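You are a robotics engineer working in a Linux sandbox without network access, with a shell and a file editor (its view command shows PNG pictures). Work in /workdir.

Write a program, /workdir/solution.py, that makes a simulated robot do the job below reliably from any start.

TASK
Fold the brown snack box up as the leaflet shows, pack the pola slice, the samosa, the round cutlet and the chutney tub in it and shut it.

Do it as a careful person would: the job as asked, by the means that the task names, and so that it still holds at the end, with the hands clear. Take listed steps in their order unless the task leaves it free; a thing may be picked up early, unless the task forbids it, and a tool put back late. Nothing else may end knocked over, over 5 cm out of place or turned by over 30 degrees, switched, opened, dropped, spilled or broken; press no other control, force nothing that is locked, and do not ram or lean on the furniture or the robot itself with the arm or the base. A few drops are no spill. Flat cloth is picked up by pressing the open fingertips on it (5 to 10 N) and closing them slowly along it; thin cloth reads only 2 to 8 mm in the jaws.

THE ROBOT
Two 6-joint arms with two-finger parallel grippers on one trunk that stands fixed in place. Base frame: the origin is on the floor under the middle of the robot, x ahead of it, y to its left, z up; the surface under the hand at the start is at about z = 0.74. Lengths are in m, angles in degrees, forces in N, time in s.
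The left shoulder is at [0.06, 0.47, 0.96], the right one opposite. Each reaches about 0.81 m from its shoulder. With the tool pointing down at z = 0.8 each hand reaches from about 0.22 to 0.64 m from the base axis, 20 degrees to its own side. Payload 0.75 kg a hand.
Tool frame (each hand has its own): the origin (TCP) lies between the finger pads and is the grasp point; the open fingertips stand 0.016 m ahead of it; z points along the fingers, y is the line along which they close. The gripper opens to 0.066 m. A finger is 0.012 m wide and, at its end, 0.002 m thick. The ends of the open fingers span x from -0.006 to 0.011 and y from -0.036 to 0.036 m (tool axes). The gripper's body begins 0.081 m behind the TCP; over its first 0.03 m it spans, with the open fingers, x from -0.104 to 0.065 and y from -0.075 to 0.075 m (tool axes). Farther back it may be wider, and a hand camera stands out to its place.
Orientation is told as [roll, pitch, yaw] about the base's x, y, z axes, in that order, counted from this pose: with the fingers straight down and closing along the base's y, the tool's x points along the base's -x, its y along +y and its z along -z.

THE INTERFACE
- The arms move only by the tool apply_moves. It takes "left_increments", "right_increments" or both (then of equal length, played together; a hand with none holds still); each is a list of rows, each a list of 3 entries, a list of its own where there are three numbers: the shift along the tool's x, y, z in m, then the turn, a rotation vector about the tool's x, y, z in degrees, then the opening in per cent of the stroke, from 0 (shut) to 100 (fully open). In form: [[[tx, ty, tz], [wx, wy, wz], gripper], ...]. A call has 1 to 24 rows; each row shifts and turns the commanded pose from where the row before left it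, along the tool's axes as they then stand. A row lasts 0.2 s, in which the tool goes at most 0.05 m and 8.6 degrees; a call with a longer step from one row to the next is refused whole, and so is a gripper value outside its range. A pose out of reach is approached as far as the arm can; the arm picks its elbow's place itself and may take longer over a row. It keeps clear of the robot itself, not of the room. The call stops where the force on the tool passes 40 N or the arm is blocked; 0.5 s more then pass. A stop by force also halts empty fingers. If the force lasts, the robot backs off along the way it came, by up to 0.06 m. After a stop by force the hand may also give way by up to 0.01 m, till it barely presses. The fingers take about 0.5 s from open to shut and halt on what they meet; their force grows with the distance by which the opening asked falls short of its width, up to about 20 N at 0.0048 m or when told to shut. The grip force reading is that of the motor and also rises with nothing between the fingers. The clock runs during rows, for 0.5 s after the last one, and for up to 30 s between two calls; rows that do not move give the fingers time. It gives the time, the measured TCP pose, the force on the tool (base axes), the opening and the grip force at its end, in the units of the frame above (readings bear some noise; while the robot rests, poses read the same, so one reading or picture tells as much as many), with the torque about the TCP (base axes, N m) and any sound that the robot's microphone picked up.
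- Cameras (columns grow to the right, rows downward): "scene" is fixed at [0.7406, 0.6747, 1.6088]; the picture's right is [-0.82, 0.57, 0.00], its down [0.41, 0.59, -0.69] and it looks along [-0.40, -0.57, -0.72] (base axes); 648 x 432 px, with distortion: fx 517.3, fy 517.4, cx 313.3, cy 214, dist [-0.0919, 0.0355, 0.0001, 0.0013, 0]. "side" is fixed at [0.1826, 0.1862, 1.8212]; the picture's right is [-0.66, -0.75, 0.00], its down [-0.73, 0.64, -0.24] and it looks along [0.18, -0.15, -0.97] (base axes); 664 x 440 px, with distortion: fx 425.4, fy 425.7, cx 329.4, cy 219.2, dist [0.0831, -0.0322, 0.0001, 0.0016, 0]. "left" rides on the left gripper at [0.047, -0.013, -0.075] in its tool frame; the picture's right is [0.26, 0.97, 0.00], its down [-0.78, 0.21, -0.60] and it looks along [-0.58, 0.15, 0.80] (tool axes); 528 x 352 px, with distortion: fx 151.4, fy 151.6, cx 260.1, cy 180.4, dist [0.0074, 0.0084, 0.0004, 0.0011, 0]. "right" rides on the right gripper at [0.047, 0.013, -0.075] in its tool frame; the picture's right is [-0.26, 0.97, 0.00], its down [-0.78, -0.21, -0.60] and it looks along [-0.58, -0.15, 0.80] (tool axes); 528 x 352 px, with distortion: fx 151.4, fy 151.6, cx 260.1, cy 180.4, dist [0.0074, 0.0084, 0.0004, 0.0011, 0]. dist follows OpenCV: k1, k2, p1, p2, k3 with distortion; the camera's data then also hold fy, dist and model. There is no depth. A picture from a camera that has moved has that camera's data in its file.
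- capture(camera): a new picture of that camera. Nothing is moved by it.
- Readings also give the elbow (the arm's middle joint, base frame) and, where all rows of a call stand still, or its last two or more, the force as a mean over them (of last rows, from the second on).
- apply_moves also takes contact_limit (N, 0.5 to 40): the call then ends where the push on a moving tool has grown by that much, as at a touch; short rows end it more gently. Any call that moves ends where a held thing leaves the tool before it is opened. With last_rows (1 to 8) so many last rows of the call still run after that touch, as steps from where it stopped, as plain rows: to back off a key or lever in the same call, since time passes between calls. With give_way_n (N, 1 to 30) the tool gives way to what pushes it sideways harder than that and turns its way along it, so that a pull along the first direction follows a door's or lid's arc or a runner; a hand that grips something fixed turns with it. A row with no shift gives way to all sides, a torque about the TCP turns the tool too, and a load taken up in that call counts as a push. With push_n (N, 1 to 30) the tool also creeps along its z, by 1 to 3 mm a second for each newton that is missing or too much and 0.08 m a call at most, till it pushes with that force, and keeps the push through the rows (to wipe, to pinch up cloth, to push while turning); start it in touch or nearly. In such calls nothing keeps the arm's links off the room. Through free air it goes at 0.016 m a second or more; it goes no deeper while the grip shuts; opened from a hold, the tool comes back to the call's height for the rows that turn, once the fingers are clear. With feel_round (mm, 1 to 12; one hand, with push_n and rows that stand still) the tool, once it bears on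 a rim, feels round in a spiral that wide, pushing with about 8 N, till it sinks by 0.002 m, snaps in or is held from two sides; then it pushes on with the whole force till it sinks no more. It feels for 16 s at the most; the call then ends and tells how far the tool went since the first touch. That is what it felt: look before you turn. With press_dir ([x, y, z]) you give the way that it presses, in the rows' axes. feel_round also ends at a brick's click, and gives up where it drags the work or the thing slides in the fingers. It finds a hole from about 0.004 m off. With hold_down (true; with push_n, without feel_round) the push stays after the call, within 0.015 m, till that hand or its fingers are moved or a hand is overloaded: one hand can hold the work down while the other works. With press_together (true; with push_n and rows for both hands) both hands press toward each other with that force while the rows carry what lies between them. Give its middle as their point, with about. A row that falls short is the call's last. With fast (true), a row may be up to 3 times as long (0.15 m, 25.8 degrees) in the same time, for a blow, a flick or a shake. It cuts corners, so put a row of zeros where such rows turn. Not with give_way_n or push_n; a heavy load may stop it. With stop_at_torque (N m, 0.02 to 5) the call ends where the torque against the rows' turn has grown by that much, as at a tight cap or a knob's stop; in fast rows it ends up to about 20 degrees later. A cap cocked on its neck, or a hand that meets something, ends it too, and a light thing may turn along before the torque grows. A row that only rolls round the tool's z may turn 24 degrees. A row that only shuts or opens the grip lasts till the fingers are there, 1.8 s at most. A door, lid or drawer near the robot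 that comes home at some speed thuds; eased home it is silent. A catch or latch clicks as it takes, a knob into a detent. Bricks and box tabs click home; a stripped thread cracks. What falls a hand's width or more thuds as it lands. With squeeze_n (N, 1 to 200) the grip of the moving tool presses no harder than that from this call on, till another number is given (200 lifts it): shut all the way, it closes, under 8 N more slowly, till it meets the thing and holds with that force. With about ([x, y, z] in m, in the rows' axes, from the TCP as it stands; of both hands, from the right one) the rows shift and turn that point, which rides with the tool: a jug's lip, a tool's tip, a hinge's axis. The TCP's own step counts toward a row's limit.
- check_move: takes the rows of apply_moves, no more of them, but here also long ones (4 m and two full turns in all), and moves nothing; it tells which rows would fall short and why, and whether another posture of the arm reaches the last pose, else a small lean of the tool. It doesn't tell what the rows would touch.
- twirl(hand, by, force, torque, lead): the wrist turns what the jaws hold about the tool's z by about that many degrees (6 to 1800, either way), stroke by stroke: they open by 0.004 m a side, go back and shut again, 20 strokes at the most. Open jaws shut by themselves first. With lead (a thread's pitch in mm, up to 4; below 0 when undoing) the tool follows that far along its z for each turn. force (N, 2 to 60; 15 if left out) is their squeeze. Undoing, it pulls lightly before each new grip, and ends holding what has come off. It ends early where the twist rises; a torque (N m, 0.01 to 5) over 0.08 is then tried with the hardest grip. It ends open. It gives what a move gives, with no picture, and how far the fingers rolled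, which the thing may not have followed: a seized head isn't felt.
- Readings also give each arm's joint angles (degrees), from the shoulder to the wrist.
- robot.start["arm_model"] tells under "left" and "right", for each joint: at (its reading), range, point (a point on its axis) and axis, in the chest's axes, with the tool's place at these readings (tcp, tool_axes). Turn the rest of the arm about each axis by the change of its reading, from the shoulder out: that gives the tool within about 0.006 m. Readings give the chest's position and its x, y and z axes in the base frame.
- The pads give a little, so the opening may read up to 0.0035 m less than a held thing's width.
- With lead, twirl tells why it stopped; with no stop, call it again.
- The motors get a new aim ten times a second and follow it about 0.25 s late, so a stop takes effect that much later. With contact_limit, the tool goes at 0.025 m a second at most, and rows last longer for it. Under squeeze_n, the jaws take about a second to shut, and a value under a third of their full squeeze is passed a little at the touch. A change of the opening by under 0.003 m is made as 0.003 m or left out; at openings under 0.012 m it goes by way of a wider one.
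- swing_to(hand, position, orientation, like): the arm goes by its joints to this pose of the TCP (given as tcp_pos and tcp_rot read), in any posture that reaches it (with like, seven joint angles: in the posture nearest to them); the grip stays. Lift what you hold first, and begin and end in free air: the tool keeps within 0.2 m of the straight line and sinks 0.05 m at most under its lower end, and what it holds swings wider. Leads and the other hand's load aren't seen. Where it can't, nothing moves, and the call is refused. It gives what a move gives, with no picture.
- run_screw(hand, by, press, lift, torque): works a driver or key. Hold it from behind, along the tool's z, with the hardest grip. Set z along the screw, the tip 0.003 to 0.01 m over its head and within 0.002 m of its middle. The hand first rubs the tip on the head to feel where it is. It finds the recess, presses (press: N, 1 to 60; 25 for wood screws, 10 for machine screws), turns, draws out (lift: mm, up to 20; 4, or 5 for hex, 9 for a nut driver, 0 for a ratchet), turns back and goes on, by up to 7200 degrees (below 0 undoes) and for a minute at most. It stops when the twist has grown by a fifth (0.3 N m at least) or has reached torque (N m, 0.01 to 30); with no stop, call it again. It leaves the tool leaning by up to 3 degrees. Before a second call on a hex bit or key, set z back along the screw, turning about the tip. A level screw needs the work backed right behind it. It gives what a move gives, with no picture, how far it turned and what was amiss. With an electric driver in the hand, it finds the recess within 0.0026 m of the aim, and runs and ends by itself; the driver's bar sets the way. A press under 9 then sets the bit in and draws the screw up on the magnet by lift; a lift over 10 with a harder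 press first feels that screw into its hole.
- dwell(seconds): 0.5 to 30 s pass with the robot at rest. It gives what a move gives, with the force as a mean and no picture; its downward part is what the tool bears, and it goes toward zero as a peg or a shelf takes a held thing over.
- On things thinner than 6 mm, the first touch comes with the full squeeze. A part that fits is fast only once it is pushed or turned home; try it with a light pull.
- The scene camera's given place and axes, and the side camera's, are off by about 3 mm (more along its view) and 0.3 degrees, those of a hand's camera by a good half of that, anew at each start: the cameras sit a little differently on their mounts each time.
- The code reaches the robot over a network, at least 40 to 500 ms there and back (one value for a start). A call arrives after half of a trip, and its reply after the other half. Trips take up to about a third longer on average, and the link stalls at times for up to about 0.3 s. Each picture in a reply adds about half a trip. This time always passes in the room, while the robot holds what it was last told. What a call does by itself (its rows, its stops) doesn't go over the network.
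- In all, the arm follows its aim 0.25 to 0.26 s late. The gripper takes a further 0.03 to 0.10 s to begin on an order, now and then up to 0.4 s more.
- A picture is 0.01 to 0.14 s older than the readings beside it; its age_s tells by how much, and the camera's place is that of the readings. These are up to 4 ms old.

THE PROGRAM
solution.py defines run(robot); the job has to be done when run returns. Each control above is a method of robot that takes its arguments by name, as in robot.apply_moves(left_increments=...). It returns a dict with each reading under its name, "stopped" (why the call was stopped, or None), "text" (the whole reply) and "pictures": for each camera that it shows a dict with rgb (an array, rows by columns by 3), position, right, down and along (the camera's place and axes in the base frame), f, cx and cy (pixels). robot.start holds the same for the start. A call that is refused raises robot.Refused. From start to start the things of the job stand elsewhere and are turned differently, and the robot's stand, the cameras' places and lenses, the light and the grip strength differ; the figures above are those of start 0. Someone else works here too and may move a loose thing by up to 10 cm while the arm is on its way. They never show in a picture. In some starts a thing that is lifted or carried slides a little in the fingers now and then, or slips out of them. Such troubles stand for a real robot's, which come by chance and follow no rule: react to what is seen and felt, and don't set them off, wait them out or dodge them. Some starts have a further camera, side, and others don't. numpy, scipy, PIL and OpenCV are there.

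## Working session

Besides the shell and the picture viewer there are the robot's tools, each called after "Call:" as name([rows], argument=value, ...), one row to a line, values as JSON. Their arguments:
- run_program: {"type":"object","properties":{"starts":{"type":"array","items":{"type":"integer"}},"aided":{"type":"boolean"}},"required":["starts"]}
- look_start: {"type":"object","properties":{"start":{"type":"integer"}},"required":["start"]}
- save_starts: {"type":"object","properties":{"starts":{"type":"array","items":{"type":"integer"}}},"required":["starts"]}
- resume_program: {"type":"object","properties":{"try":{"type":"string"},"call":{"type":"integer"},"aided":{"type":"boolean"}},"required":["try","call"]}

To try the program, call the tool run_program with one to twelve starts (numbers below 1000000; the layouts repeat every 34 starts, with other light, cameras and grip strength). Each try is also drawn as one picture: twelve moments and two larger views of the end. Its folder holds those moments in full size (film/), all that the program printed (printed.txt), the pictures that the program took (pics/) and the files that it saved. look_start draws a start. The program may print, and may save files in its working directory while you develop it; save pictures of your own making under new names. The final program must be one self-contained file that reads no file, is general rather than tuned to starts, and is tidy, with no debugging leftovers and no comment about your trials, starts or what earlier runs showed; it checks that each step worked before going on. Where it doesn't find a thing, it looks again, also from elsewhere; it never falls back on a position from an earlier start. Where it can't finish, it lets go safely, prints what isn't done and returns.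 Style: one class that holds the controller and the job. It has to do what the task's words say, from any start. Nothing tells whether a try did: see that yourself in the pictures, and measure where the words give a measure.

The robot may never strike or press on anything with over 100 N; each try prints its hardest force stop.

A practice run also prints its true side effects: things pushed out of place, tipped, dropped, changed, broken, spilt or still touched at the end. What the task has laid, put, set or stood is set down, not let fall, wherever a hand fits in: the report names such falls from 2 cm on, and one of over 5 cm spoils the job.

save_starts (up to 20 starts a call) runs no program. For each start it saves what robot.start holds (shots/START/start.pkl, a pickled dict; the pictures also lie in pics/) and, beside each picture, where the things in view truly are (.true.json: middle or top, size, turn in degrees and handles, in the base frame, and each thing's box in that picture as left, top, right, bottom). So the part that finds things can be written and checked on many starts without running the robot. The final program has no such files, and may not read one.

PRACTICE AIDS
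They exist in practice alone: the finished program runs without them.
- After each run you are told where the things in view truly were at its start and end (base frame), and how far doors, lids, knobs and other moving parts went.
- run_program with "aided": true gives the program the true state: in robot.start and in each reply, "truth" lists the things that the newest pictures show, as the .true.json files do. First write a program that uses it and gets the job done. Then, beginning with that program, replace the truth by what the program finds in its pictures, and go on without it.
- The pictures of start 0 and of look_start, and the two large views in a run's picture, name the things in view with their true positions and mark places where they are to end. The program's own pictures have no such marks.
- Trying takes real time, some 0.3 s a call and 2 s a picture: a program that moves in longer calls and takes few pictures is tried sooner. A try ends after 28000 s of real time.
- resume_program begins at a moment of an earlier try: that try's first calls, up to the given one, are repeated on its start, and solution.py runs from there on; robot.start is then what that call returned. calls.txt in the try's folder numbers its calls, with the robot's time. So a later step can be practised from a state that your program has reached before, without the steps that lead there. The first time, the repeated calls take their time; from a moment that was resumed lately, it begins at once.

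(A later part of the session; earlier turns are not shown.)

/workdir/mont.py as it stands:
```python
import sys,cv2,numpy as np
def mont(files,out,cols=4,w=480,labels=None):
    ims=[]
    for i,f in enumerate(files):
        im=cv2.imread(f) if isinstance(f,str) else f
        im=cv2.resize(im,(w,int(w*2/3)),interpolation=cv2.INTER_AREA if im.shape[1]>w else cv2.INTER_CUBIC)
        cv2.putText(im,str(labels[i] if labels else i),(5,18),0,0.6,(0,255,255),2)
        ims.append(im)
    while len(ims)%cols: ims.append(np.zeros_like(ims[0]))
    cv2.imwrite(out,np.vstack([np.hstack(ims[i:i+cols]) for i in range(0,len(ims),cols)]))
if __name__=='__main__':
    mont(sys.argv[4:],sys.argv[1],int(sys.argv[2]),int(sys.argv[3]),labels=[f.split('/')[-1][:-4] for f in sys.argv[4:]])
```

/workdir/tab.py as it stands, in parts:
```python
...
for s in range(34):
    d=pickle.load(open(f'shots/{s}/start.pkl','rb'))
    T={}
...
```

```bash
cd /workdir; ls -R runs | head -60; cut -c1-600 runs/003_start0/printed.txt; cat runs/003_start0/calls.txt | cut -c1-300
```

```text
runs:
003_start0

runs/003_start0:
calls.txt
film
film.png
pics
printed.txt
r.pkl
solution.py

runs/003_start0/film:
00_0s.png
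01_5s.png
02_5s.png
03_11s.png
04_11s.png
05_12s.png
06_12s.png
07_17s.png
08_17s.png
09_22s.png
10_22s.png
11_23s.png

runs/003_start0/pics:
000_left.json
000_left.png
000_right.json
000_right.png
000_scene.json
000_scene.png
000_side.json
000_side.png
010_scene.json
010_scene.png
011_side.json
011_side.png
013_left.json
013_left.png
016_left.json
016_left.png
018_left.json
018_left.png
020_left.json
020_left.png
/workdir/runs/003_start0 ['.link', 'solution.py', 'printed.txt', 'pics'] 3.13.15 (main, Aug  5 2026, 12:25:43) [GCC 15.3.0] ['Refused', 'start']
['brown snack box', 'pola slice', 'brown snack box inside', 'samosa', 'round cutlet', 'chutney tub', 'brown snack box left side', 'brown snack box front wall', 'brown snack box back wall', 'brown snack box left front ear', 'brown snack box left back ear', 'brown snack box wall top', 'brown snack box right side', 'brown snack box inner wall', 'brown snack box right front ear', 'brown snack box right back ear']
left goal [0.34 0.11 1.  ] got [0.3382, 0.1095, 0.9902] [1.0, 1.0, -0.2] [-0.1, -0.7, -2.7] 1.1 None []
time: 1.1
left_tcp_pos: [0.3382, 0.1095, 0.9902]
left_tcp_rot: [1.0, 1.0, -0.2]
left_wrist_force: [-0.1, -0.7, -2.7]
left_ft_torque: [-0.05, -0.05, 0.05]
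left_opening: 0.0659
left_grasp_force: 0.1
left_joint angles: [52.3, 20.7, 0.0, 75.0, 0.2, 85.8, 51.9]
left_elbow: [0.159, 0.3421, 1.2188]
right_tcp_pos: [0.3189, -0.1515, 1.0332]
right_tcp_rot: [-0.8, 0.8, 0.2]
right_wrist_force: [1.4, 1.8, 0.8]
right_ft_torque: [-0.04, 0.01, 0.0]
right_opening: 0.0659
right_grasp_force: 0.1
right_joint angles: [50.8, 10.8, 0.0, 81.3, 0.1, 89.1, 50.6]
right_elbow: [0.1318, -0.3812, 1.2441]
left joints allow a turn about the tool's z of: [220.0, -120.0]
chest position: [0.0002, -0.0, 0.9598]
chest axes: [[1.0, 0.0, 0.0], [0.0, 1.0, 0.0], [0.0, 0.0, 1.0]]
dict_keys(['stopped', 'text', 'time', 'left_tcp_pos', 'left_tcp_rot', 'left_wrist_force', 'left_ft_torque', 'left_opening', 'left_grasp_force', 'left_joint angles', 'left_elbow', 'right_tcp_pos', 'right_tcp_rot', 'right_wrist_force', 'right_ft_torque', 'right_opening', 'right_grasp_force', 'right_joint angles', 'right_elbow', "left joints allow a turn about the tool's z of", 'chest position', 'chest axes', 'truth', 'pictures'])
left goal [0.34 0.11 1.  ] got [0.3383, 0.1095, 0.9907] [1.0, 1.0, -0.2] [0.3, -0.1, -2.0] 2.5 None []
left goal [0.34 0.11 1.  ] got [0.3382, 0.1094, 0.991] [0.9, 1.0, -0.2] [0.3, -0.8, -1.8] 3.8 None []
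left goal [0.34 0.11 1.  ] got [0.3383, 0.1094, 0.9914] [0.9, 0.9, -0.2] [-0.1, 0.2, -1.8] 5.1 None []
time: 7.0
left_tcp_pos: [0.3386, 0.1093, 0.9922]
left_tcp_rot: [0.8, 0.9, -0.2]
left_wrist_force: [0.5, -0.3, -1.9]
left_mean force: [0.29, -0.88, -1.73]
left_ft_torque: [-0.05, -0.03, 0.03]
left_opening: 0.0659
left_grasp_force: 0.1
left_joint angles: [52.2, 20.6, 0.0, 74.8, 0.2, 85.8, 51.9]
left_elbow: [0.1592, 0.3429, 1.2201]
right_tcp_pos: [0.3187, -0.1517, 1.0328]
right_tcp_rot: [-0.8, 0.8, 0.2]
right_wrist_force: [1.5, 0.1, 0.2]
right_mean force: [0.99, 1.19, 0.97]
right_ft_torque: [-0.07, -0.03, 0.02]
right_opening: 0.0659
right_grasp_force: 0.0
right_joint angles: [50.8, 10.8, 0.0, 81.3, 0.2, 89.1, 50.6]
right_elbow: [0.1318, -0.3812, 1.2441]
chest position: [0.0002, -0.0, 0.9598]
chest axes: [[1.0, 0.0, 0.0], [0.0, 1.0, 0.0], [0.0, 0.0, 1.0]]
left goal [0.34 0.35 1.05] got [0.342, 0.3476, 1.0495] [-0.6, 0.3, 0.0] [4.3, -1.5, 0.8] 9.3 None []
right goal [ 0.3  -0.35  1.05] got [0.301, -0.3478, 1.0475] [0.2, 0.0, 0.0] [2.8, 2.3, 0.7] 11.3 None []
taken
left goal [0.45 0.2  0.95] got [0.4469, 0.2044, 0.9492] [-0.2, -19.3, 0.2] [-3.5, 3.8, -0.3] 14.6 None []
left goal [0.58 0.17 0.93] got [0.5757, 0.1688, 0.9275] [-0.3, -19.5, 0.1] [-6.3, 2.8, -0.6] 16.9 None []
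left goal [0.58 0.07 0.93] got [0.5772, 0.0982, 0.9281] [-0.3, -19.4, 0.1] [-3.6, 4.1, -0.7] 19.1 None []
left goal [0.58 0.27 0.93] got [0.5818, 0.2973, 0.9223] [-0.5, -19.1, 0.5] [5.9, -2.2, 0.0] 21.9 None []
{'stopped': None, 'text': 'left hand would fall short: row 2 (row 2: joint 2 at its end (1 is at the shoulder); short by 0.408 m and 0.0 degrees; no clear posture reaches the last pose from here)', 'left hand would fall short': 'row 2 (row 2: joint 2 at its end (1 is at the shoulder); short by 0.408 m and 0.0 degrees; no clear posture reaches the last pose from here)', 'truth': [{'name': 'brown snack box', 'centre': [0.388, 0.13, 0.741], 'size': [0.193, 0.203, 0.003], 'yaw': 22.0, 'tilt': 0, 'foot_top_z': [0.74, 0.743]}, {'name': 'pola slice', 'centre': [0.659, -0.175, 0.761], 'size': [0.079, 
1 1.1 s apply_moves
2 2.5 s apply_moves
3 3.8 s apply_moves
4 5.1 s apply_moves
5 7.0 s dwell
6 9.3 s apply_moves
7 11.3 s apply_moves
8 11.7 s capture
9 12.3 s capture
10 14.6 s apply_moves
11 15.0 s capture
12 16.9 s apply_moves
13 17.3 s capture
14 19.1 s apply_moves
15 19.5 s capture
16 21.9 s apply_moves
17 22.3 s capture
18 22.9 s check_move
```

View /workdir/runs/003_start0/film.png

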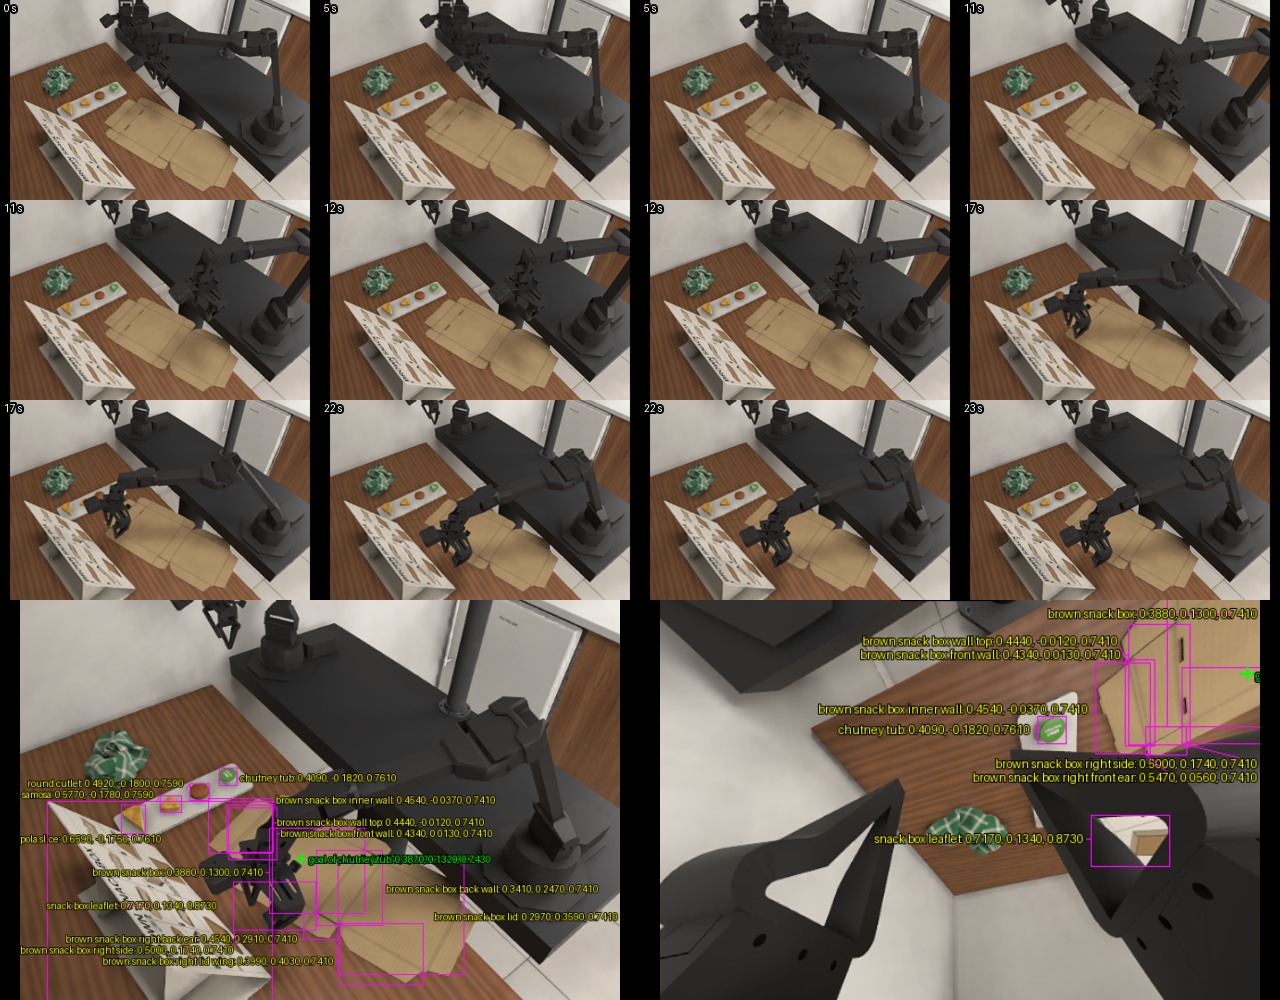

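```bash
cd /workdir; python3 -c "
from mont import *
r='runs/003_start0/pics/'
ims=[cv2.rotate(cv2.imread(r+f'{i:03d}_left.png'),cv2.ROTATE_180) for i in (13,16,18,20)]
mont(ims,'v/a.png',2,1000)
im=cv2.imread(r+'011_side.png'); cv2.imwrite('v/b.png',cv2.resize(im[10:420,60:440],None,fx=3,fy=3,interpolation=cv2.INTER_CUBIC))
"
```

```text
(no output)
```

View /workdir/v/a.png

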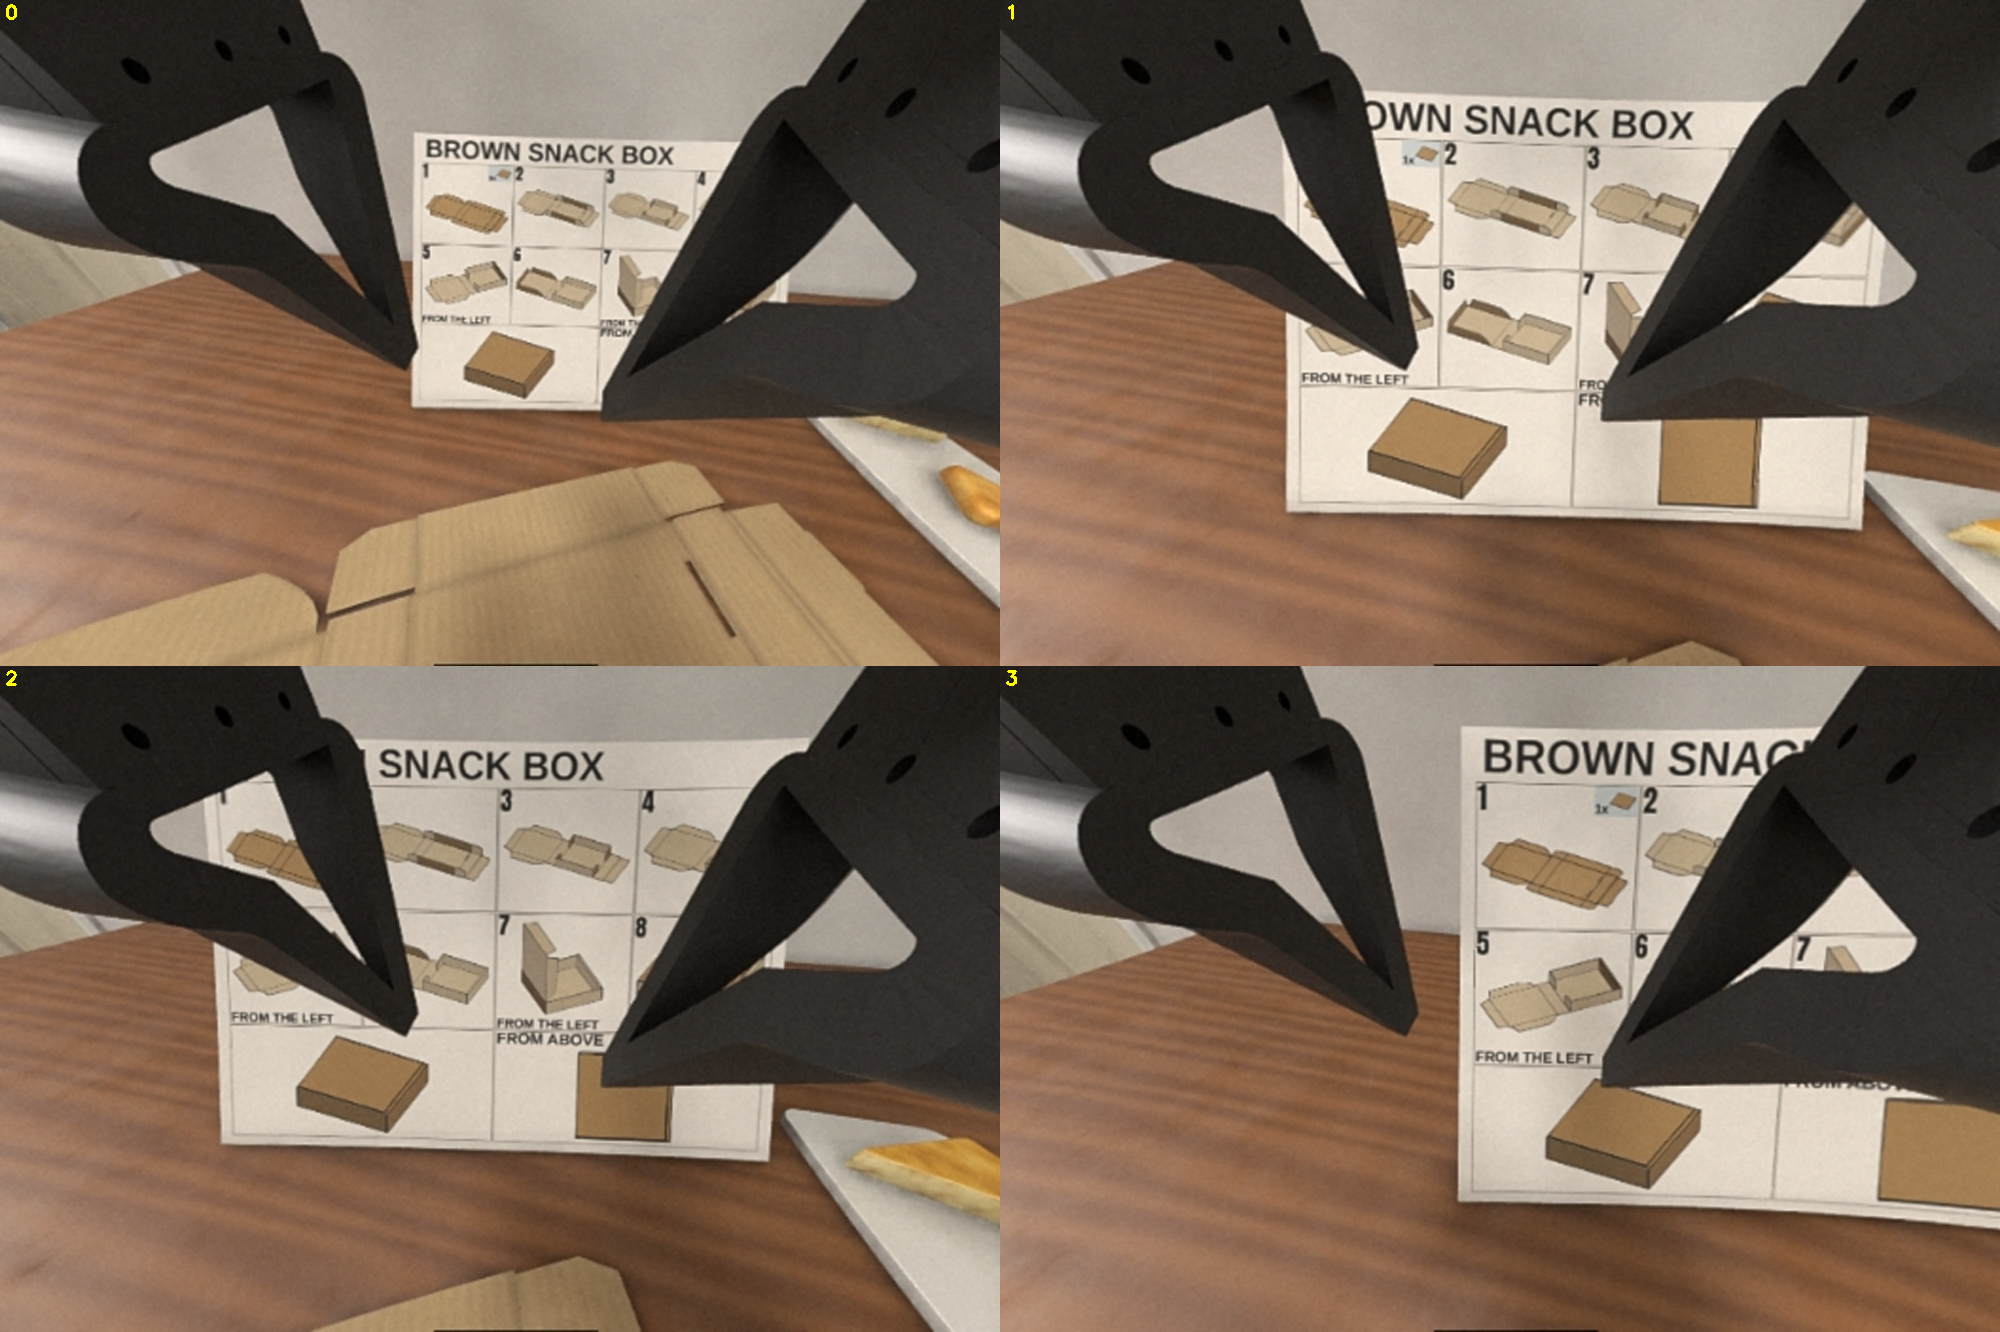

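```bash
cd /workdir; cat > geo.py <<'E'
import numpy as np, cv2, json, glob, pickle
def proj(c,P):
    P=np.asarray(P,float); d=P-np.array(c['position'])
    z=d@np.array(c['along']); x=d@np.array(c['right'])/z; y=d@np.array(c['down'])/z
    k1,k2,p1,p2,k3=c['dist']; r2=x*x+y*y; s=1+k1*r2+k2*r2*r2+k3*r2**3
    u=x*s+2*p1*x*y+p2*(r2+2*x*x); v=y*s+p1*(r2+2*y*y)+2*p2*x*y
    return np.stack([c['f']*u+c['cx'],c['fy']*v+c['cy']],-1),z
def truth(s):
    T={}
    for f in glob.glob(f'shots/{s}/pics/*.true.json'):
        for t in json.load(open(f))['things']: T[t['name']]=t
    return T
def ortho(c,cx,cy,yaw,z,xr,yr,res):
    X,Y=np.meshgrid(np.arange(xr[0],xr[1],res),np.arange(yr[1],yr[0],-res))
    a=np.radians(yaw); P=np.stack([cx+X*np.cos(a)-Y*np.sin(a),cy+X*np.sin(a)+Y*np.cos(a),0*X+z],-1)
    uv,d=proj(c,P); uv[d<0.01]=-100
    return cv2.remap(c['rgb'],uv[...,0].astype('f'),uv[...,1].astype('f'),cv2.INTER_CUBIC)
E
cat > t1.py <<'E'
from geo import *
ims=[]
xr=(-.17,.17);yr=(-.23,.42);res=0.0005
for s in range(34):
    d=pickle.load(open(f'shots/{s}/start.pkl','rb'));T=truth(s);b=T['brown snack box']
    for k in('scene','side'):
        ims.append(ortho(d['pictures'][k],*b['centre'][:2],b['yaw'],0.743,xr,yr,res))
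def score(im):
    im=im.astype('f')+8; return np.log(im[...,1])-0.5*np.log(im[...,0])-0.5*np.log(im[...,2])*0.5-0.25*np.log(im[...,1])
ref=np.median(np.array(ims),0).astype('u1')
for it in range(2):
    out=[]
    g0=cv2.cvtColor(ref,cv2.COLOR_RGB2GRAY).astype('f')
    for im in ims:
        g=cv2.cvtColor(im,cv2.COLOR_RGB2GRAY).astype('f')
        hsv=cv2.cvtColor(im,cv2.COLOR_RGB2HSV)
        m=cv2.erode(((hsv[...,1]>60)&(hsv[...,2]>60)).astype('u1'),np.ones((11,11)))
        try:
            cc,W=cv2.findTransformECC(g0,g,np.eye(2,3,dtype='f'),cv2.MOTION_AFFINE,(3,60,1e-5),m,7)
        except Exception as e: continue
        if cc<0.8: continue
        w=cv2.warpAffine(im,W,g.shape[::-1],flags=cv2.INTER_LINEAR|cv2.WARP_INVERSE_MAP).astype('f')
        mm=cv2.warpAffine(m,W,g.shape[::-1],flags=cv2.INTER_NEAREST|cv2.WARP_INVERSE_MAP)
        w*=np.array([175,140,95])/np.median(w[700:1000,200:480].reshape(-1,3),0)
        w[mm==0]=np.nan; out.append(w)
    ref=np.nan_to_num(np.nanmedian(np.array(out),0)).clip(0,255).astype('u1'); print(len(out))
cv2.imwrite('v/blank.png',ref[...,::-1])
im=cv2.resize(ref[...,::-1],None,fx=1.5,fy=1.5,interpolation=cv2.INTER_CUBIC)
for x in np.arange(-.15,.16,.05): cv2.putText(im,f'|{x:.2f}',(int((x-xr[0])/res*1.5)-2,15),0,.5,(255,255,255))
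for y in np.arange(-.2,.42,.05): cv2.putText(im,f'_{y:.2f}',(0,int((yr[1]-y)/res*1.5)-2),0,.5,(255,255,255))
cv2.imwrite('v/a.png',im)
E
python3 t1.py 2>&1 | tail -3
```

```text
(no output)
```

View /workdir/v/a.png

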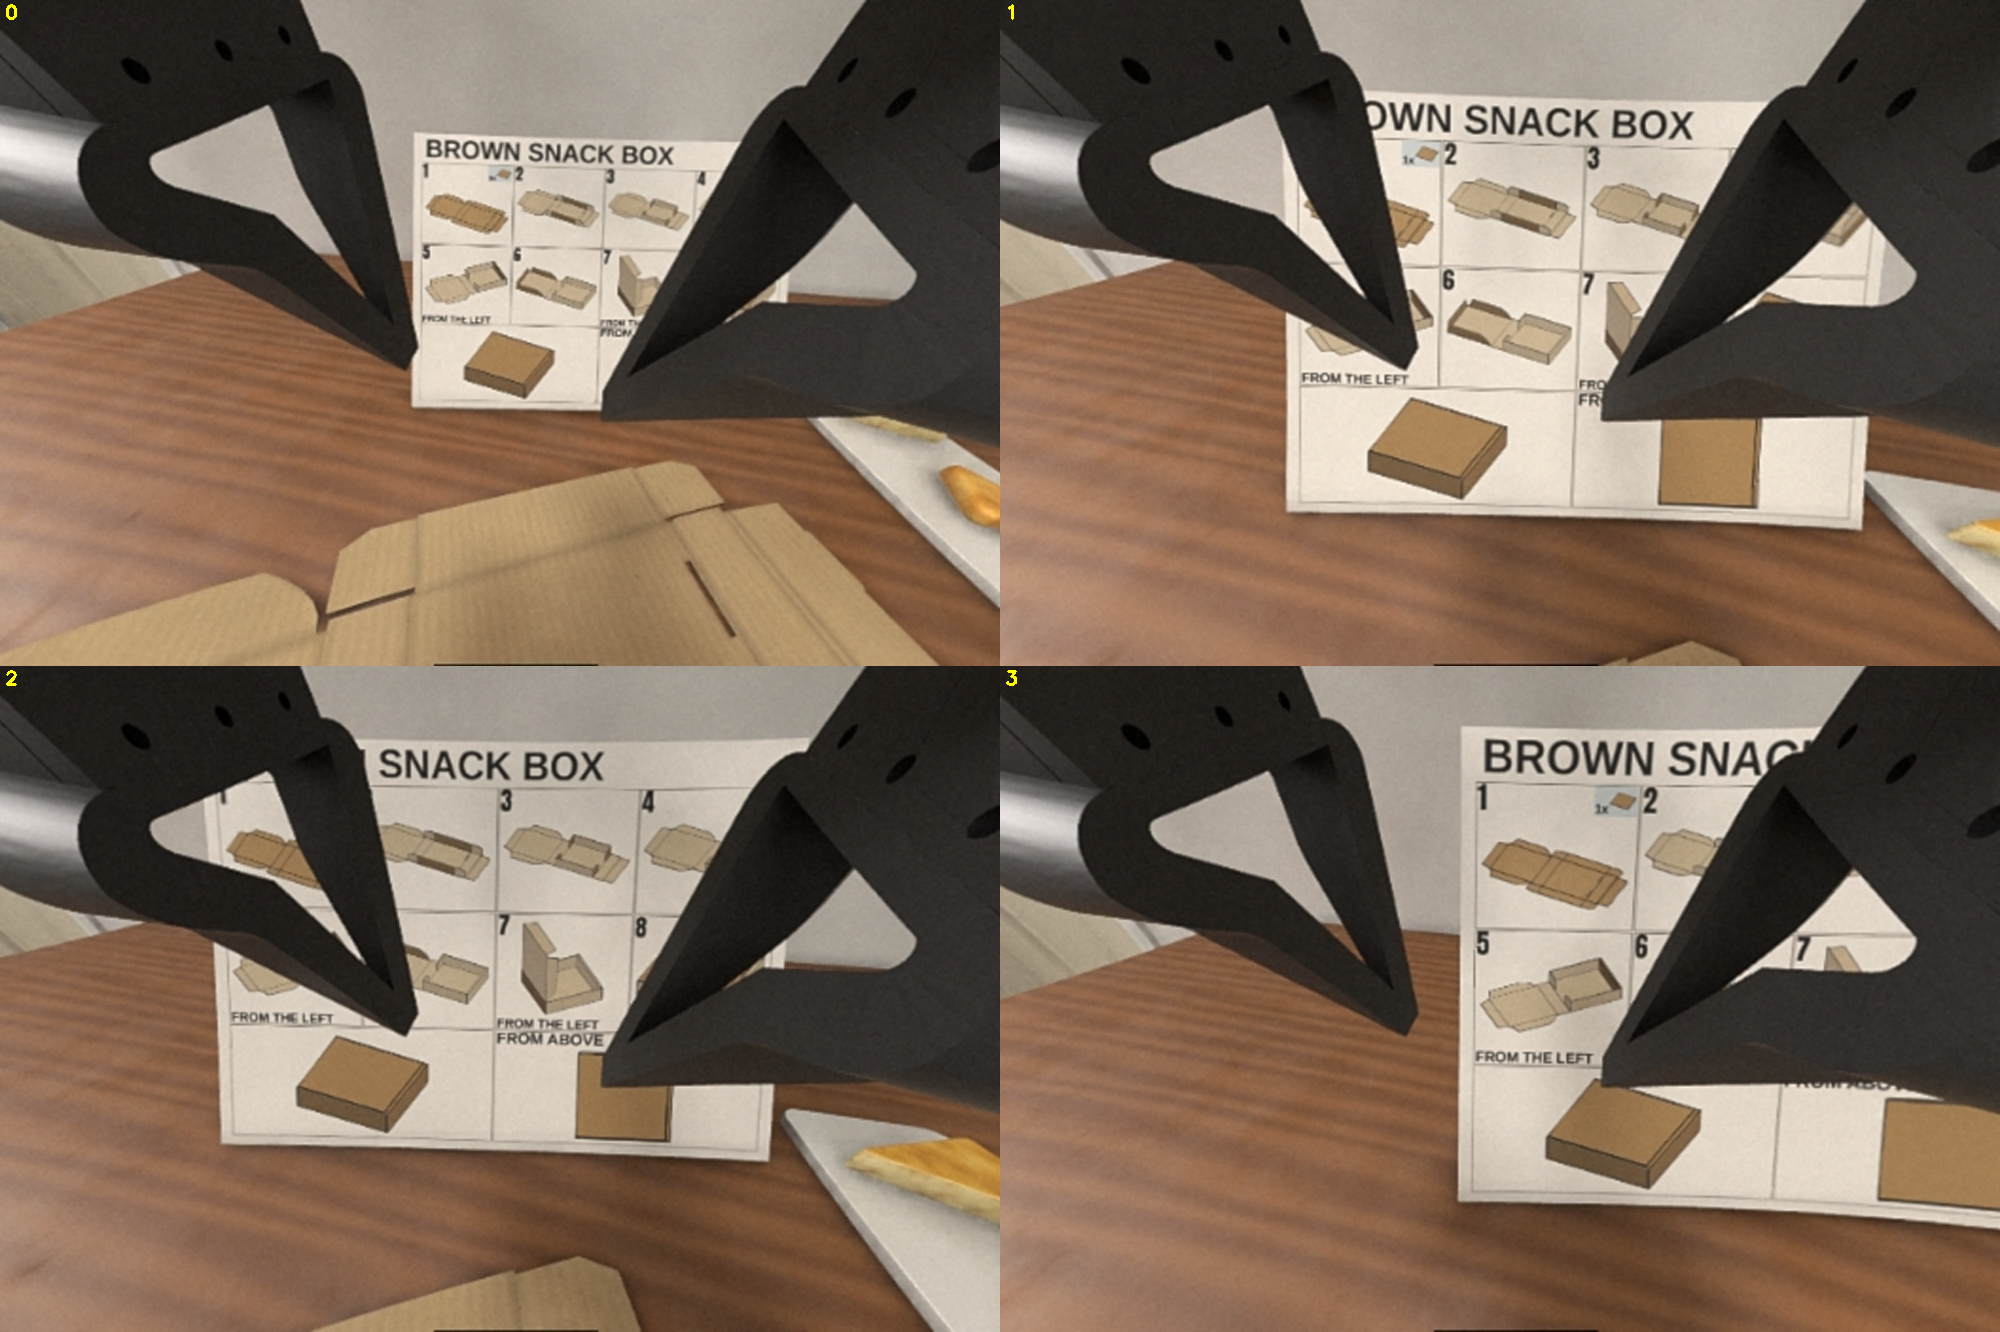

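```bash
cd /workdir; free -m; cat /sys/fs/cgroup/memory.max 2>/dev/null; sed -i 's/res=0.0005/res=0.001/; s/w\[700:1000,200:480\]/w[350:500,100:240]/; s/1\.5/3/g; s/np.ones((11,11))/np.ones((5,5))/; s/,m,7)/,m,5)/' t1.py; time python3 t1.py; echo rc $?
```

```text
               total        used        free      shared  buff/cache   available
Mem:            3984         271        3804          13          65        3712
Swap:              0           0           0
62
62
rc 0
real	0m27.541s
user	0m28.482s
sys	0m3.630s
```

View /workdir/v/a.png

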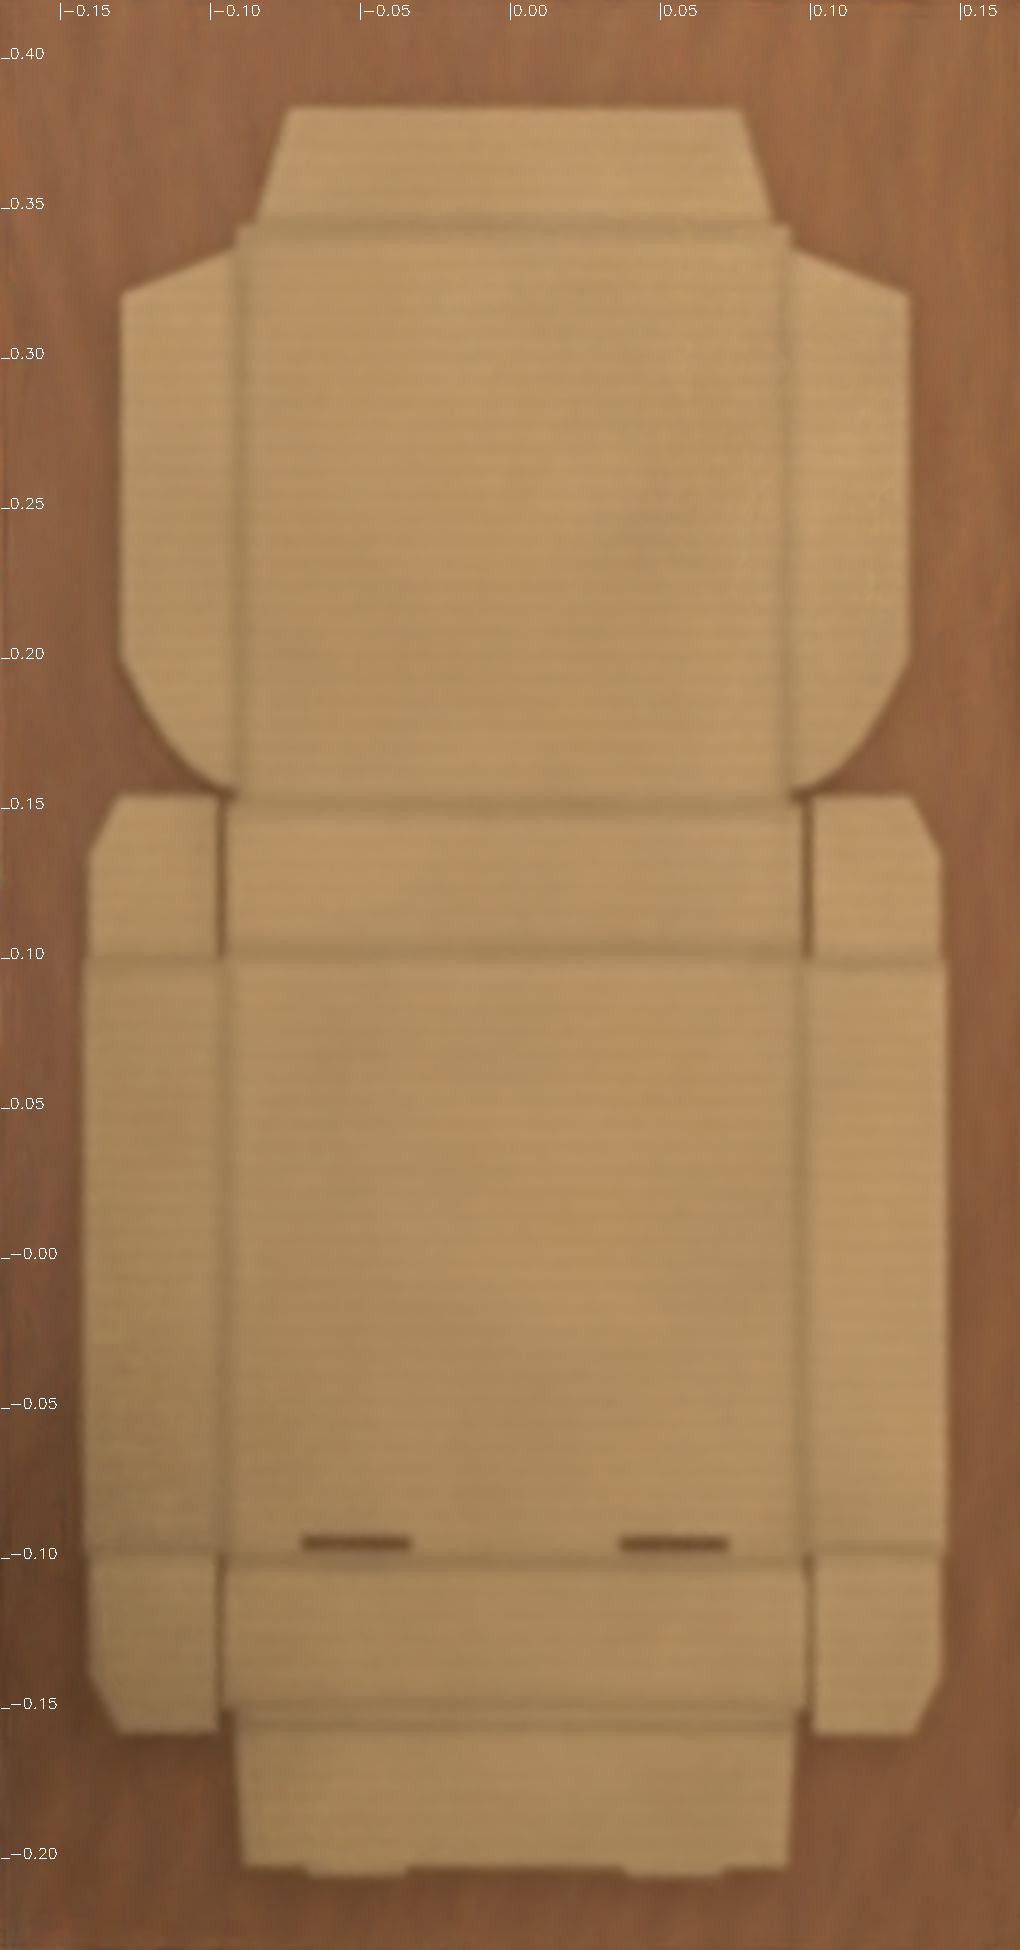

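```bash
cd /workdir; cat > dev.py <<'E'
import numpy as np, pickle, cv2, sys
from scipy.spatial.transform import Rotation as Ro
np.set_printoptions(precision=4,suppress=True,linewidth=200)
R0=np.diag([-1.,1,-1])
def rpy(a): return Ro.from_euler('xyz',a,degrees=True).as_matrix()@R0
def rot(ax,deg):
    ax=np.array(ax,float); return Ro.from_rotvec(ax/np.linalg.norm(ax)*np.radians(deg)).as_matrix()
X,Y,Z=np.eye(3)
class Kin:
    def __init__(s,m,chest=(0,0,.96)):
        k=[0,1,3,4,5,6]; s.at=np.array(m['at'])[k]; s.rng=np.array(m['range'])[k]
        s.pt=np.array(m['point'])[k]+chest; s.ax=np.array(m['axis'])[k]; s.ax/=np.linalg.norm(s.ax,axis=1)[:,None]
        s.tcp=np.array(m['tcp'])+chest; u,_,v=np.linalg.svd(np.array(m['tool_axes']).T); s.R=u@v
    def fk(s,q,jac=False):
        R=np.eye(3);t=np.zeros(3);A=[];P=[]
        Rs=Ro.from_rotvec(s.ax*np.radians(q-s.at)[:,None]).as_matrix()
        for i in range(6):
            A.append(R@s.ax[i]);P.append(R@s.pt[i]+t)
            t=t+R@(s.pt[i]-Rs[i]@s.pt[i]);R=R@Rs[i]
        p=R@s.tcp+t
        if jac:
            A=np.array(A);P=np.array(P); return p,R@s.R,np.vstack([np.cross(A,p-P).T,A.T]),P
        return p,R@s.R
    def ik(s,p,R,q,n=40):
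        q=np.array(q,float)
        for i in range(n):
            p1,R1,J,_=s.fk(q,True); e=np.r_[p-p1,.2*Ro.from_matrix(R@R1.T).as_rotvec()]; J[3:]*=.2
            if np.linalg.norm(e)<1e-5: break
            d=np.degrees(J.T@np.linalg.solve(J@J.T+1e-5*np.eye(6),e)); q=np.clip(q+d*min(1,20/np.abs(d).max()),s.rng[:,0],s.rng[:,1])
        return q,np.linalg.norm(e)
class Dev:
    def __init__(s,robot):
        s.r=robot; s.last=robot.start; s.log=[]; s.pics=[]
        s.kin={h:Kin(pickle.load(open('/workdir/shots/0/start.pkl','rb'))['arm_model'][h]) for h in('left','right')}
        s.cmd={h:s.pose(h) for h in('left','right')}; s.g={h:round(min(100,s.last[h+'_opening']/.066*100)) for h in s.cmd}
        s.T={}; s.upd(s.last)
    def upd(s,r):
        for t in r.get('truth',[]): s.T[t['name'].replace('brown snack box','').strip()]=t
    def pose(s,h): return np.array(s.last[h+'_tcp_pos']),rpy(s.last[h+'_tcp_rot'])
    def q(s,h): return np.array(s.last[h+'_joint angles'])[[0,1,3,4,5,6]]
    def rows(s,h,wps,v,w):
        p0,Ra=s.cmd[h]; rows=[]
        for p,R,g in wps:
            p=np.array(p,float); rv=Ro.from_matrix(Ra.T@R).as_rotvec()
            n=int(max(np.linalg.norm(p-p0)/(v*.2),np.degrees(np.linalg.norm(rv))/(w*.2))+1); Rc=Ra
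            for i in range(n):
                rows.append([(Rc.T@(p-p0)/n).tolist(),np.degrees(rv/n).tolist(),g]); Rc=Rc@Ro.from_rotvec(rv/n).as_matrix()
            p0,Ra=p,R
        s.cmd[h]=(p0,Ra); s.g[h]=g
        return rows
    def path(s,h,wps,v=.2,w=40,tag='',**kw):
        rows=s.rows(h,wps,v,w)
        for i in range(0,len(rows),24):
            r=s.r.apply_moves(**{h+'_increments':rows[i:i+24]},**kw); s.last=r; s.upd(r)
            if r['stopped']: break
        s.show(h,tag)
        extra=[l for l in r['text'].split('\n') if not any(l.startswith(k) for k in('left_','right_','time','chest','left joints','right joints'))]
        if extra: print('   ',extra)
        s.log.append((h,s.cmd[h],{k:v for k,v in r.items() if k!='pictures'}))
        return r
    def show(s,h,tag=''):
        r=s.last; p,R=s.pose(h)
        print(f"{r['time']:6.1f} {tag} {h[0]} p",p,'err',np.round((p-s.cmd[h][0])*1e3,1),np.round(np.degrees(Ro.from_matrix(R@s.cmd[h][1].T).as_rotvec()),1),'F',r[h+'_wrist_force'],'o',r[h+'_opening'],r['stopped'] or '')
    def go(s,h,p,R=None,g=None,**kw):
        return s.path(h,[(p,s.cmd[h][1] if R is None else R,s.g[h] if g is None else g)],**kw)
    def by(s,h,d,**kw): return s.go(h,s.cmd[h][0]+np.array(d),**kw)
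    def cap(s,c):
        r=s.r.capture(camera=c); s.upd(r); s.pics.append((c,r['pictures'][c],{k:v for k,v in s.last.items() if k!='pictures'},r.get('truth'))); return r['pictures'][c]
    def ang(s):
        b=s.T['']; print('   box',b['centre'],b['yaw'],b['tilt'],{k:t['now'] for k,t in s.T.items() if abs(t.get('now',0))>.4})
    def box(s):
        b=s.T['']; s.Rb=rot(Z,b['yaw']); s.pb=np.array(b['centre'][:2]+[.74])
    def B(s,x,y,z): return s.pb+s.Rb@np.array([x,y,z])
    def save(s): pickle.dump((s.log,s.pics),open('log.pkl','wb'))
E
cat > solution.py <<'E'
import sys; sys.path.insert(0,'/workdir')
from dev import *
def run(robot):
    d=Dev(robot); d.box()
    Rr=rot([1,-.5,0],35)@rpy([0,0,30])
    Rl=rpy([0,0,-90])
    d.go('left',[0.35,0.35,1.0],g=0)
    d.cap('side')
    d.go('right',d.B(0,-0.03,.1),Rr,g=0)
    d.go('right',d.B(0,-0.03,.04),Rr,g=0)
    d.cap('right')
    for i in range(14): d.by('right',[0,0,-.003],tag='press')
    d.go('left',d.B(.17,0.07,.1),Rl)
    d.go('left',d.B(.17,0.07,.035),Rl)
    d.cap('left')
    for i in range(8): d.by('left',[0,0,-.003],tag='down')
    d.cap('left'); d.cap('side')
    for i in range(12): d.by('left',[-.003,0,0],tag='in'); d.ang()
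    d.cap('left');d.cap('right')
    for i in range(12): d.by('left',[-.001,0,0.003],tag='up'); d.ang()
    d.cap('left');d.cap('right'); d.cap('side'); d.ang()
    d.save()
E
```

```text
(no output)
```

Call:
run_program(starts=[3], aided=true)

```text
start 3: the program ran to its end; ended at 54 s after 61 calls; force stops 0; side effects: snack box is still touched; picture: runs/004_start3/film.png
truly, at the start (base frame, m): brown snack box middle [0.351, 0.113, 0.741], turned 0.0 degrees; pola slice middle [0.344, -0.199, 0.761], turned 71.0 degrees; brown snack box inside top [0.351, 0.115, 0.743], turned 0.0 degrees; samosa middle [0.422, -0.225, 0.759], turned 71.0 degrees; round cutlet middle [0.502, -0.253, 0.759], turned -109.0 degrees; chutney tub middle [0.58, -0.28, 0.761], turned 71.0 degrees; brown snack box front wall middle [0.35, -0.012, 0.741], turned to -0.0 degrees (shut 90.0, open 0.0); brown snack box wall top middle [0.35, -0.04, 0.741], turned to -0.0 degrees (shut 90.0, open 0.0); brown snack box left side middle [0.23, 0.114, 0.741], turned to 0.0 degrees (shut 90.0, open 0.0); brown snack box right side middle [0.471, 0.113, 0.741], turned to 0.0 degrees (shut 90.0, open 0.0); brown snack box inner wall middle [0.35, -0.067, 0.741], turned to 0.0 degrees (shut 90.0, open 0.0); brown snack box left front ear middle [0.23, -0.013, 0.741], turned to -0.0 degrees (shut 90.0, open 0.0); brown snack box right front ear middle [0.471, -0.015, 0.741], turned to -0.0 degrees (shut 90.0, open 0.0); brown snack box back wall middle [0.351, 0.239, 0.741], turned to -0.0 degrees (shut 90.0, open 0.0); small white board middle [0.462, -0.239, 0.745], turned 71.0 degrees; brown snack box left back ear middle [0.231, 0.239, 0.741], turned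 to 0.0 degrees (shut 90.0, open 0.0)
truly, at the end (base frame, m): brown snack box middle [0.349, 0.128, 0.741], turned 3.0 degrees; pola slice middle [0.344, -0.199, 0.761], turned 71.0 degrees; brown snack box inside top [0.349, 0.13, 0.743], turned 3.0 degrees; samosa middle [0.422, -0.225, 0.759], turned 71.0 degrees; round cutlet middle [0.502, -0.253, 0.759], turned -109.0 degrees; chutney tub middle [0.58, -0.28, 0.761], turned 71.0 degrees; brown snack box right side middle [0.469, 0.135, 0.742], turned to 0.4 degrees (shut 90.0, open 0.0); brown snack box right back ear middle [0.463, 0.26, 0.742], turned to 0.1 degrees (shut 90.0, open 0.0); brown snack box front wall middle [0.355, 0.003, 0.742], turned to 0.1 degrees (shut 90.0, open 0.0); brown snack box left side middle [0.228, 0.122, 0.742], turned to 0.1 degrees (shut 90.0, open 0.0); brown snack box wall top middle [0.357, -0.025, 0.742], turned to -0.0 degrees (shut 90.0, open 0.0); brown snack box inner wall middle [0.358, -0.051, 0.742], turned to -0.0 degrees (shut 90.0, open 0.0); brown snack box back wall middle [0.342, 0.254, 0.741], turned to 0.0 degrees (shut 90.0, open 0.0); brown snack box left front ear middle [0.235, -0.005, 0.742], turned to 0.0 degrees (shut 90.0, open 0.0); brown snack box right front ear middle [0.476, 0.007, 0.742], turned to 0.0 degrees (shut 90.0, open 0.0); snack box leaflet middle [0.667, 0.153, 0.873], turned -89.0 degrees
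truly, parts that move: brown snack box front wall turns from 90 (shut) to 0 (open) degrees: -0 at the start, -0 to 0.1 on the way, 0.1 at the end; brown snack box wall top turns from 90 (shut) to 0 (open) degrees: -0 at the start, -0 to -0 on the way, -0 at the end; brown snack box left side turns from 90 (shut) to 0 (open) degrees: 0 at the start, 0 to 0.1 on the way, 0.1 at the end; brown snack box right side turns from 90 (shut) to 0 (open) degrees: 0 at the start, 0 to 6.4 on the way, 0.4 at the end; brown snack box inner wall turns from 90 (shut) to 0 (open) degrees: 0 at the start, 0 to 0 on the way, -0 at the end; brown snack box left front ear turns from 90 (shut) to 0 (open) degrees: -0 at the start, -0 to -0 on the way, 0 at the end; brown snack box right front ear turns from 90 (shut) to 0 (open) degrees: -0 at the start, -0 to -0 on the way, 0 at the end; brown snack box back wall turns from 90 (shut) to 0 (open) degrees: -0 at the start, -0 to -0 on the way, 0 at the end
 [0.356, 0.125, 0.741] 0.0 0 {}
  38.3 in l p [0.5091 0.1846 0.7566] err [12.1  1.6  5.6] [-1.1 -1.1  0.5] F [8.6, -3.2, 3.7] o 0.0 
   box [0.356, 0.125, 0.741] 0.0 0 {}
  39.2 in l p [0.5074 0.1852 0.7567] err [13.4  2.2  5.7] [-1.1 -1.1  0.6] F [9.0, -3.8, 3.3] o 0.0 
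   box [0.356, 0.125, 0.741] 0.0 0 {}
  40.1 in l p [0.5046 0.1853 0.7566] err [13.6  2.3  5.6] [-1.2 -1.3  0.6] F [9.7, -3.8, 3.8] o 0.0 
   box [0.356, 0.125, 0.741] 0.0 0 {}
  41.0 in l p [0.503  0.1855 0.7567] err [15.   2.5  5.7] [-1.2 -1.4  0.7] F [11.4, -3.6, 2.2] o 0.0 
   box [0.356, 0.125, 0.741] 0.0 0 {}
  41.9 in l p [0.502  0.1866 0.7567] err [17.   3.6  5.7] [-1.2 -1.6  0.8] F [12.8, -3.7, 2.3] o 0.0 
   box [0.356, 0.125, 0.741] 0.0 0 {}
  43.4 up l p [0.4999 0.1888 0.7566] err [15.9  5.8  2.6] [-0.9 -1.4  0.9] F [11.4, -1.4, 0.7] o 0.0 
   box [0.354, 0.126, 0.741] 1.0 0 {}
  44.2 up l p [0.4976 0.1909 0.7567] err [14.6  7.9 -0.3] [-0.6 -1.1  0.9] F [11.5, -1.0, -0.4] o 0.0 
   box [0.353, 0.126, 0.741] 1.0 0 {}
  45.1 up l p [0.4953 0.1929 0.757 ] err [13.3  9.9 -3. ] [-0.3 -0.7  0.9] F [11.5, -1.0, -1.7] o 0.0 
   box [0.351, 0.127, 0.741] 2.0 0 {}
  46.0 up l p [0.4941 0.1943 0.7589] err [13.1 11.3 -4.1] [-0.2 -0.6  1. ] F [11.5, -0.5, -3.5] o 0.0 
   box [0.35, 0.128, 0.741] 2.0 0 {'right side': 2.3}
  46.9 up l p [0.4932 0.1947 0.7604] err [13.2 11.7 -5.6] [-0.1 -0.4  1.1] F [10.7, -0.6, -3.7] o 0.0 
   box [0.35, 0.128, 0.741] 2.0 0 {'right side': 4.1}
  47.8 up l p [0.4919 0.1959 0.7622] err [12.9 12.9 -6.8] [ 0.  -0.3  1.2] F [12.1, 0.1, -3.7] o 0.0 
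   box [0.349, 0.128, 0.741] 3.0 0 {'right side': 6.4}
  48.7 up l p [0.4764 0.1807 0.7645] err [-1.6 -2.3 -7.5] [-0.1  0.8 -0.3] F [4.1, -1.9, -2.7] o 0.0 
   box [0.349, 0.128, 0.741] 3.0 0 {}
  49.6 up l p [0.4757 0.1815 0.7672] err [-1.3 -1.5 -7.8] [-0.1  0.8 -0.3] F [5.2, -2.7, -2.2] o 0.0 
   box [0.349, 0.128, 0.741] 3.0 0 {}
  50.5 up l p [0.4754 0.1813 0.7697] err [-0.6 -1.7 -8.3] [-0.1  0.9 -0.3] F [4.6, -2.2, -2.8] o 0.0 
   box [0.349, 0.128, 0.741] 3.0 0 {}
  51.4 up l p [0.4752 0.1816 0.7722] err [ 0.2 -1.4 -8.8] [-0.1  0.8 -0.1] F [4.1, -2.9, -2.2] o 0.0 
   box [0.349, 0.128, 0.741] 3.0 0 {}
  52.2 up l p [0.4743 0.1821 0.7757] err [ 0.3 -0.9 -8.3] [-0.1  0.8 -0.1] F [4.6, -3.0, -1.9] o 0.0 
   box [0.349, 0.128, 0.741] 3.0 0 {}
  53.1 up l p [0.4732 0.1831 0.7787] err [ 0.2  0.1 -8.3] [-0.1  0.8 -0. ] F [4.7, -3.1, -2.1] o 0.0 
   box [0.349, 0.128, 0.741] 3.0 0 {}
   box [0.349, 0.128, 0.741] 3.0 0 {}
```

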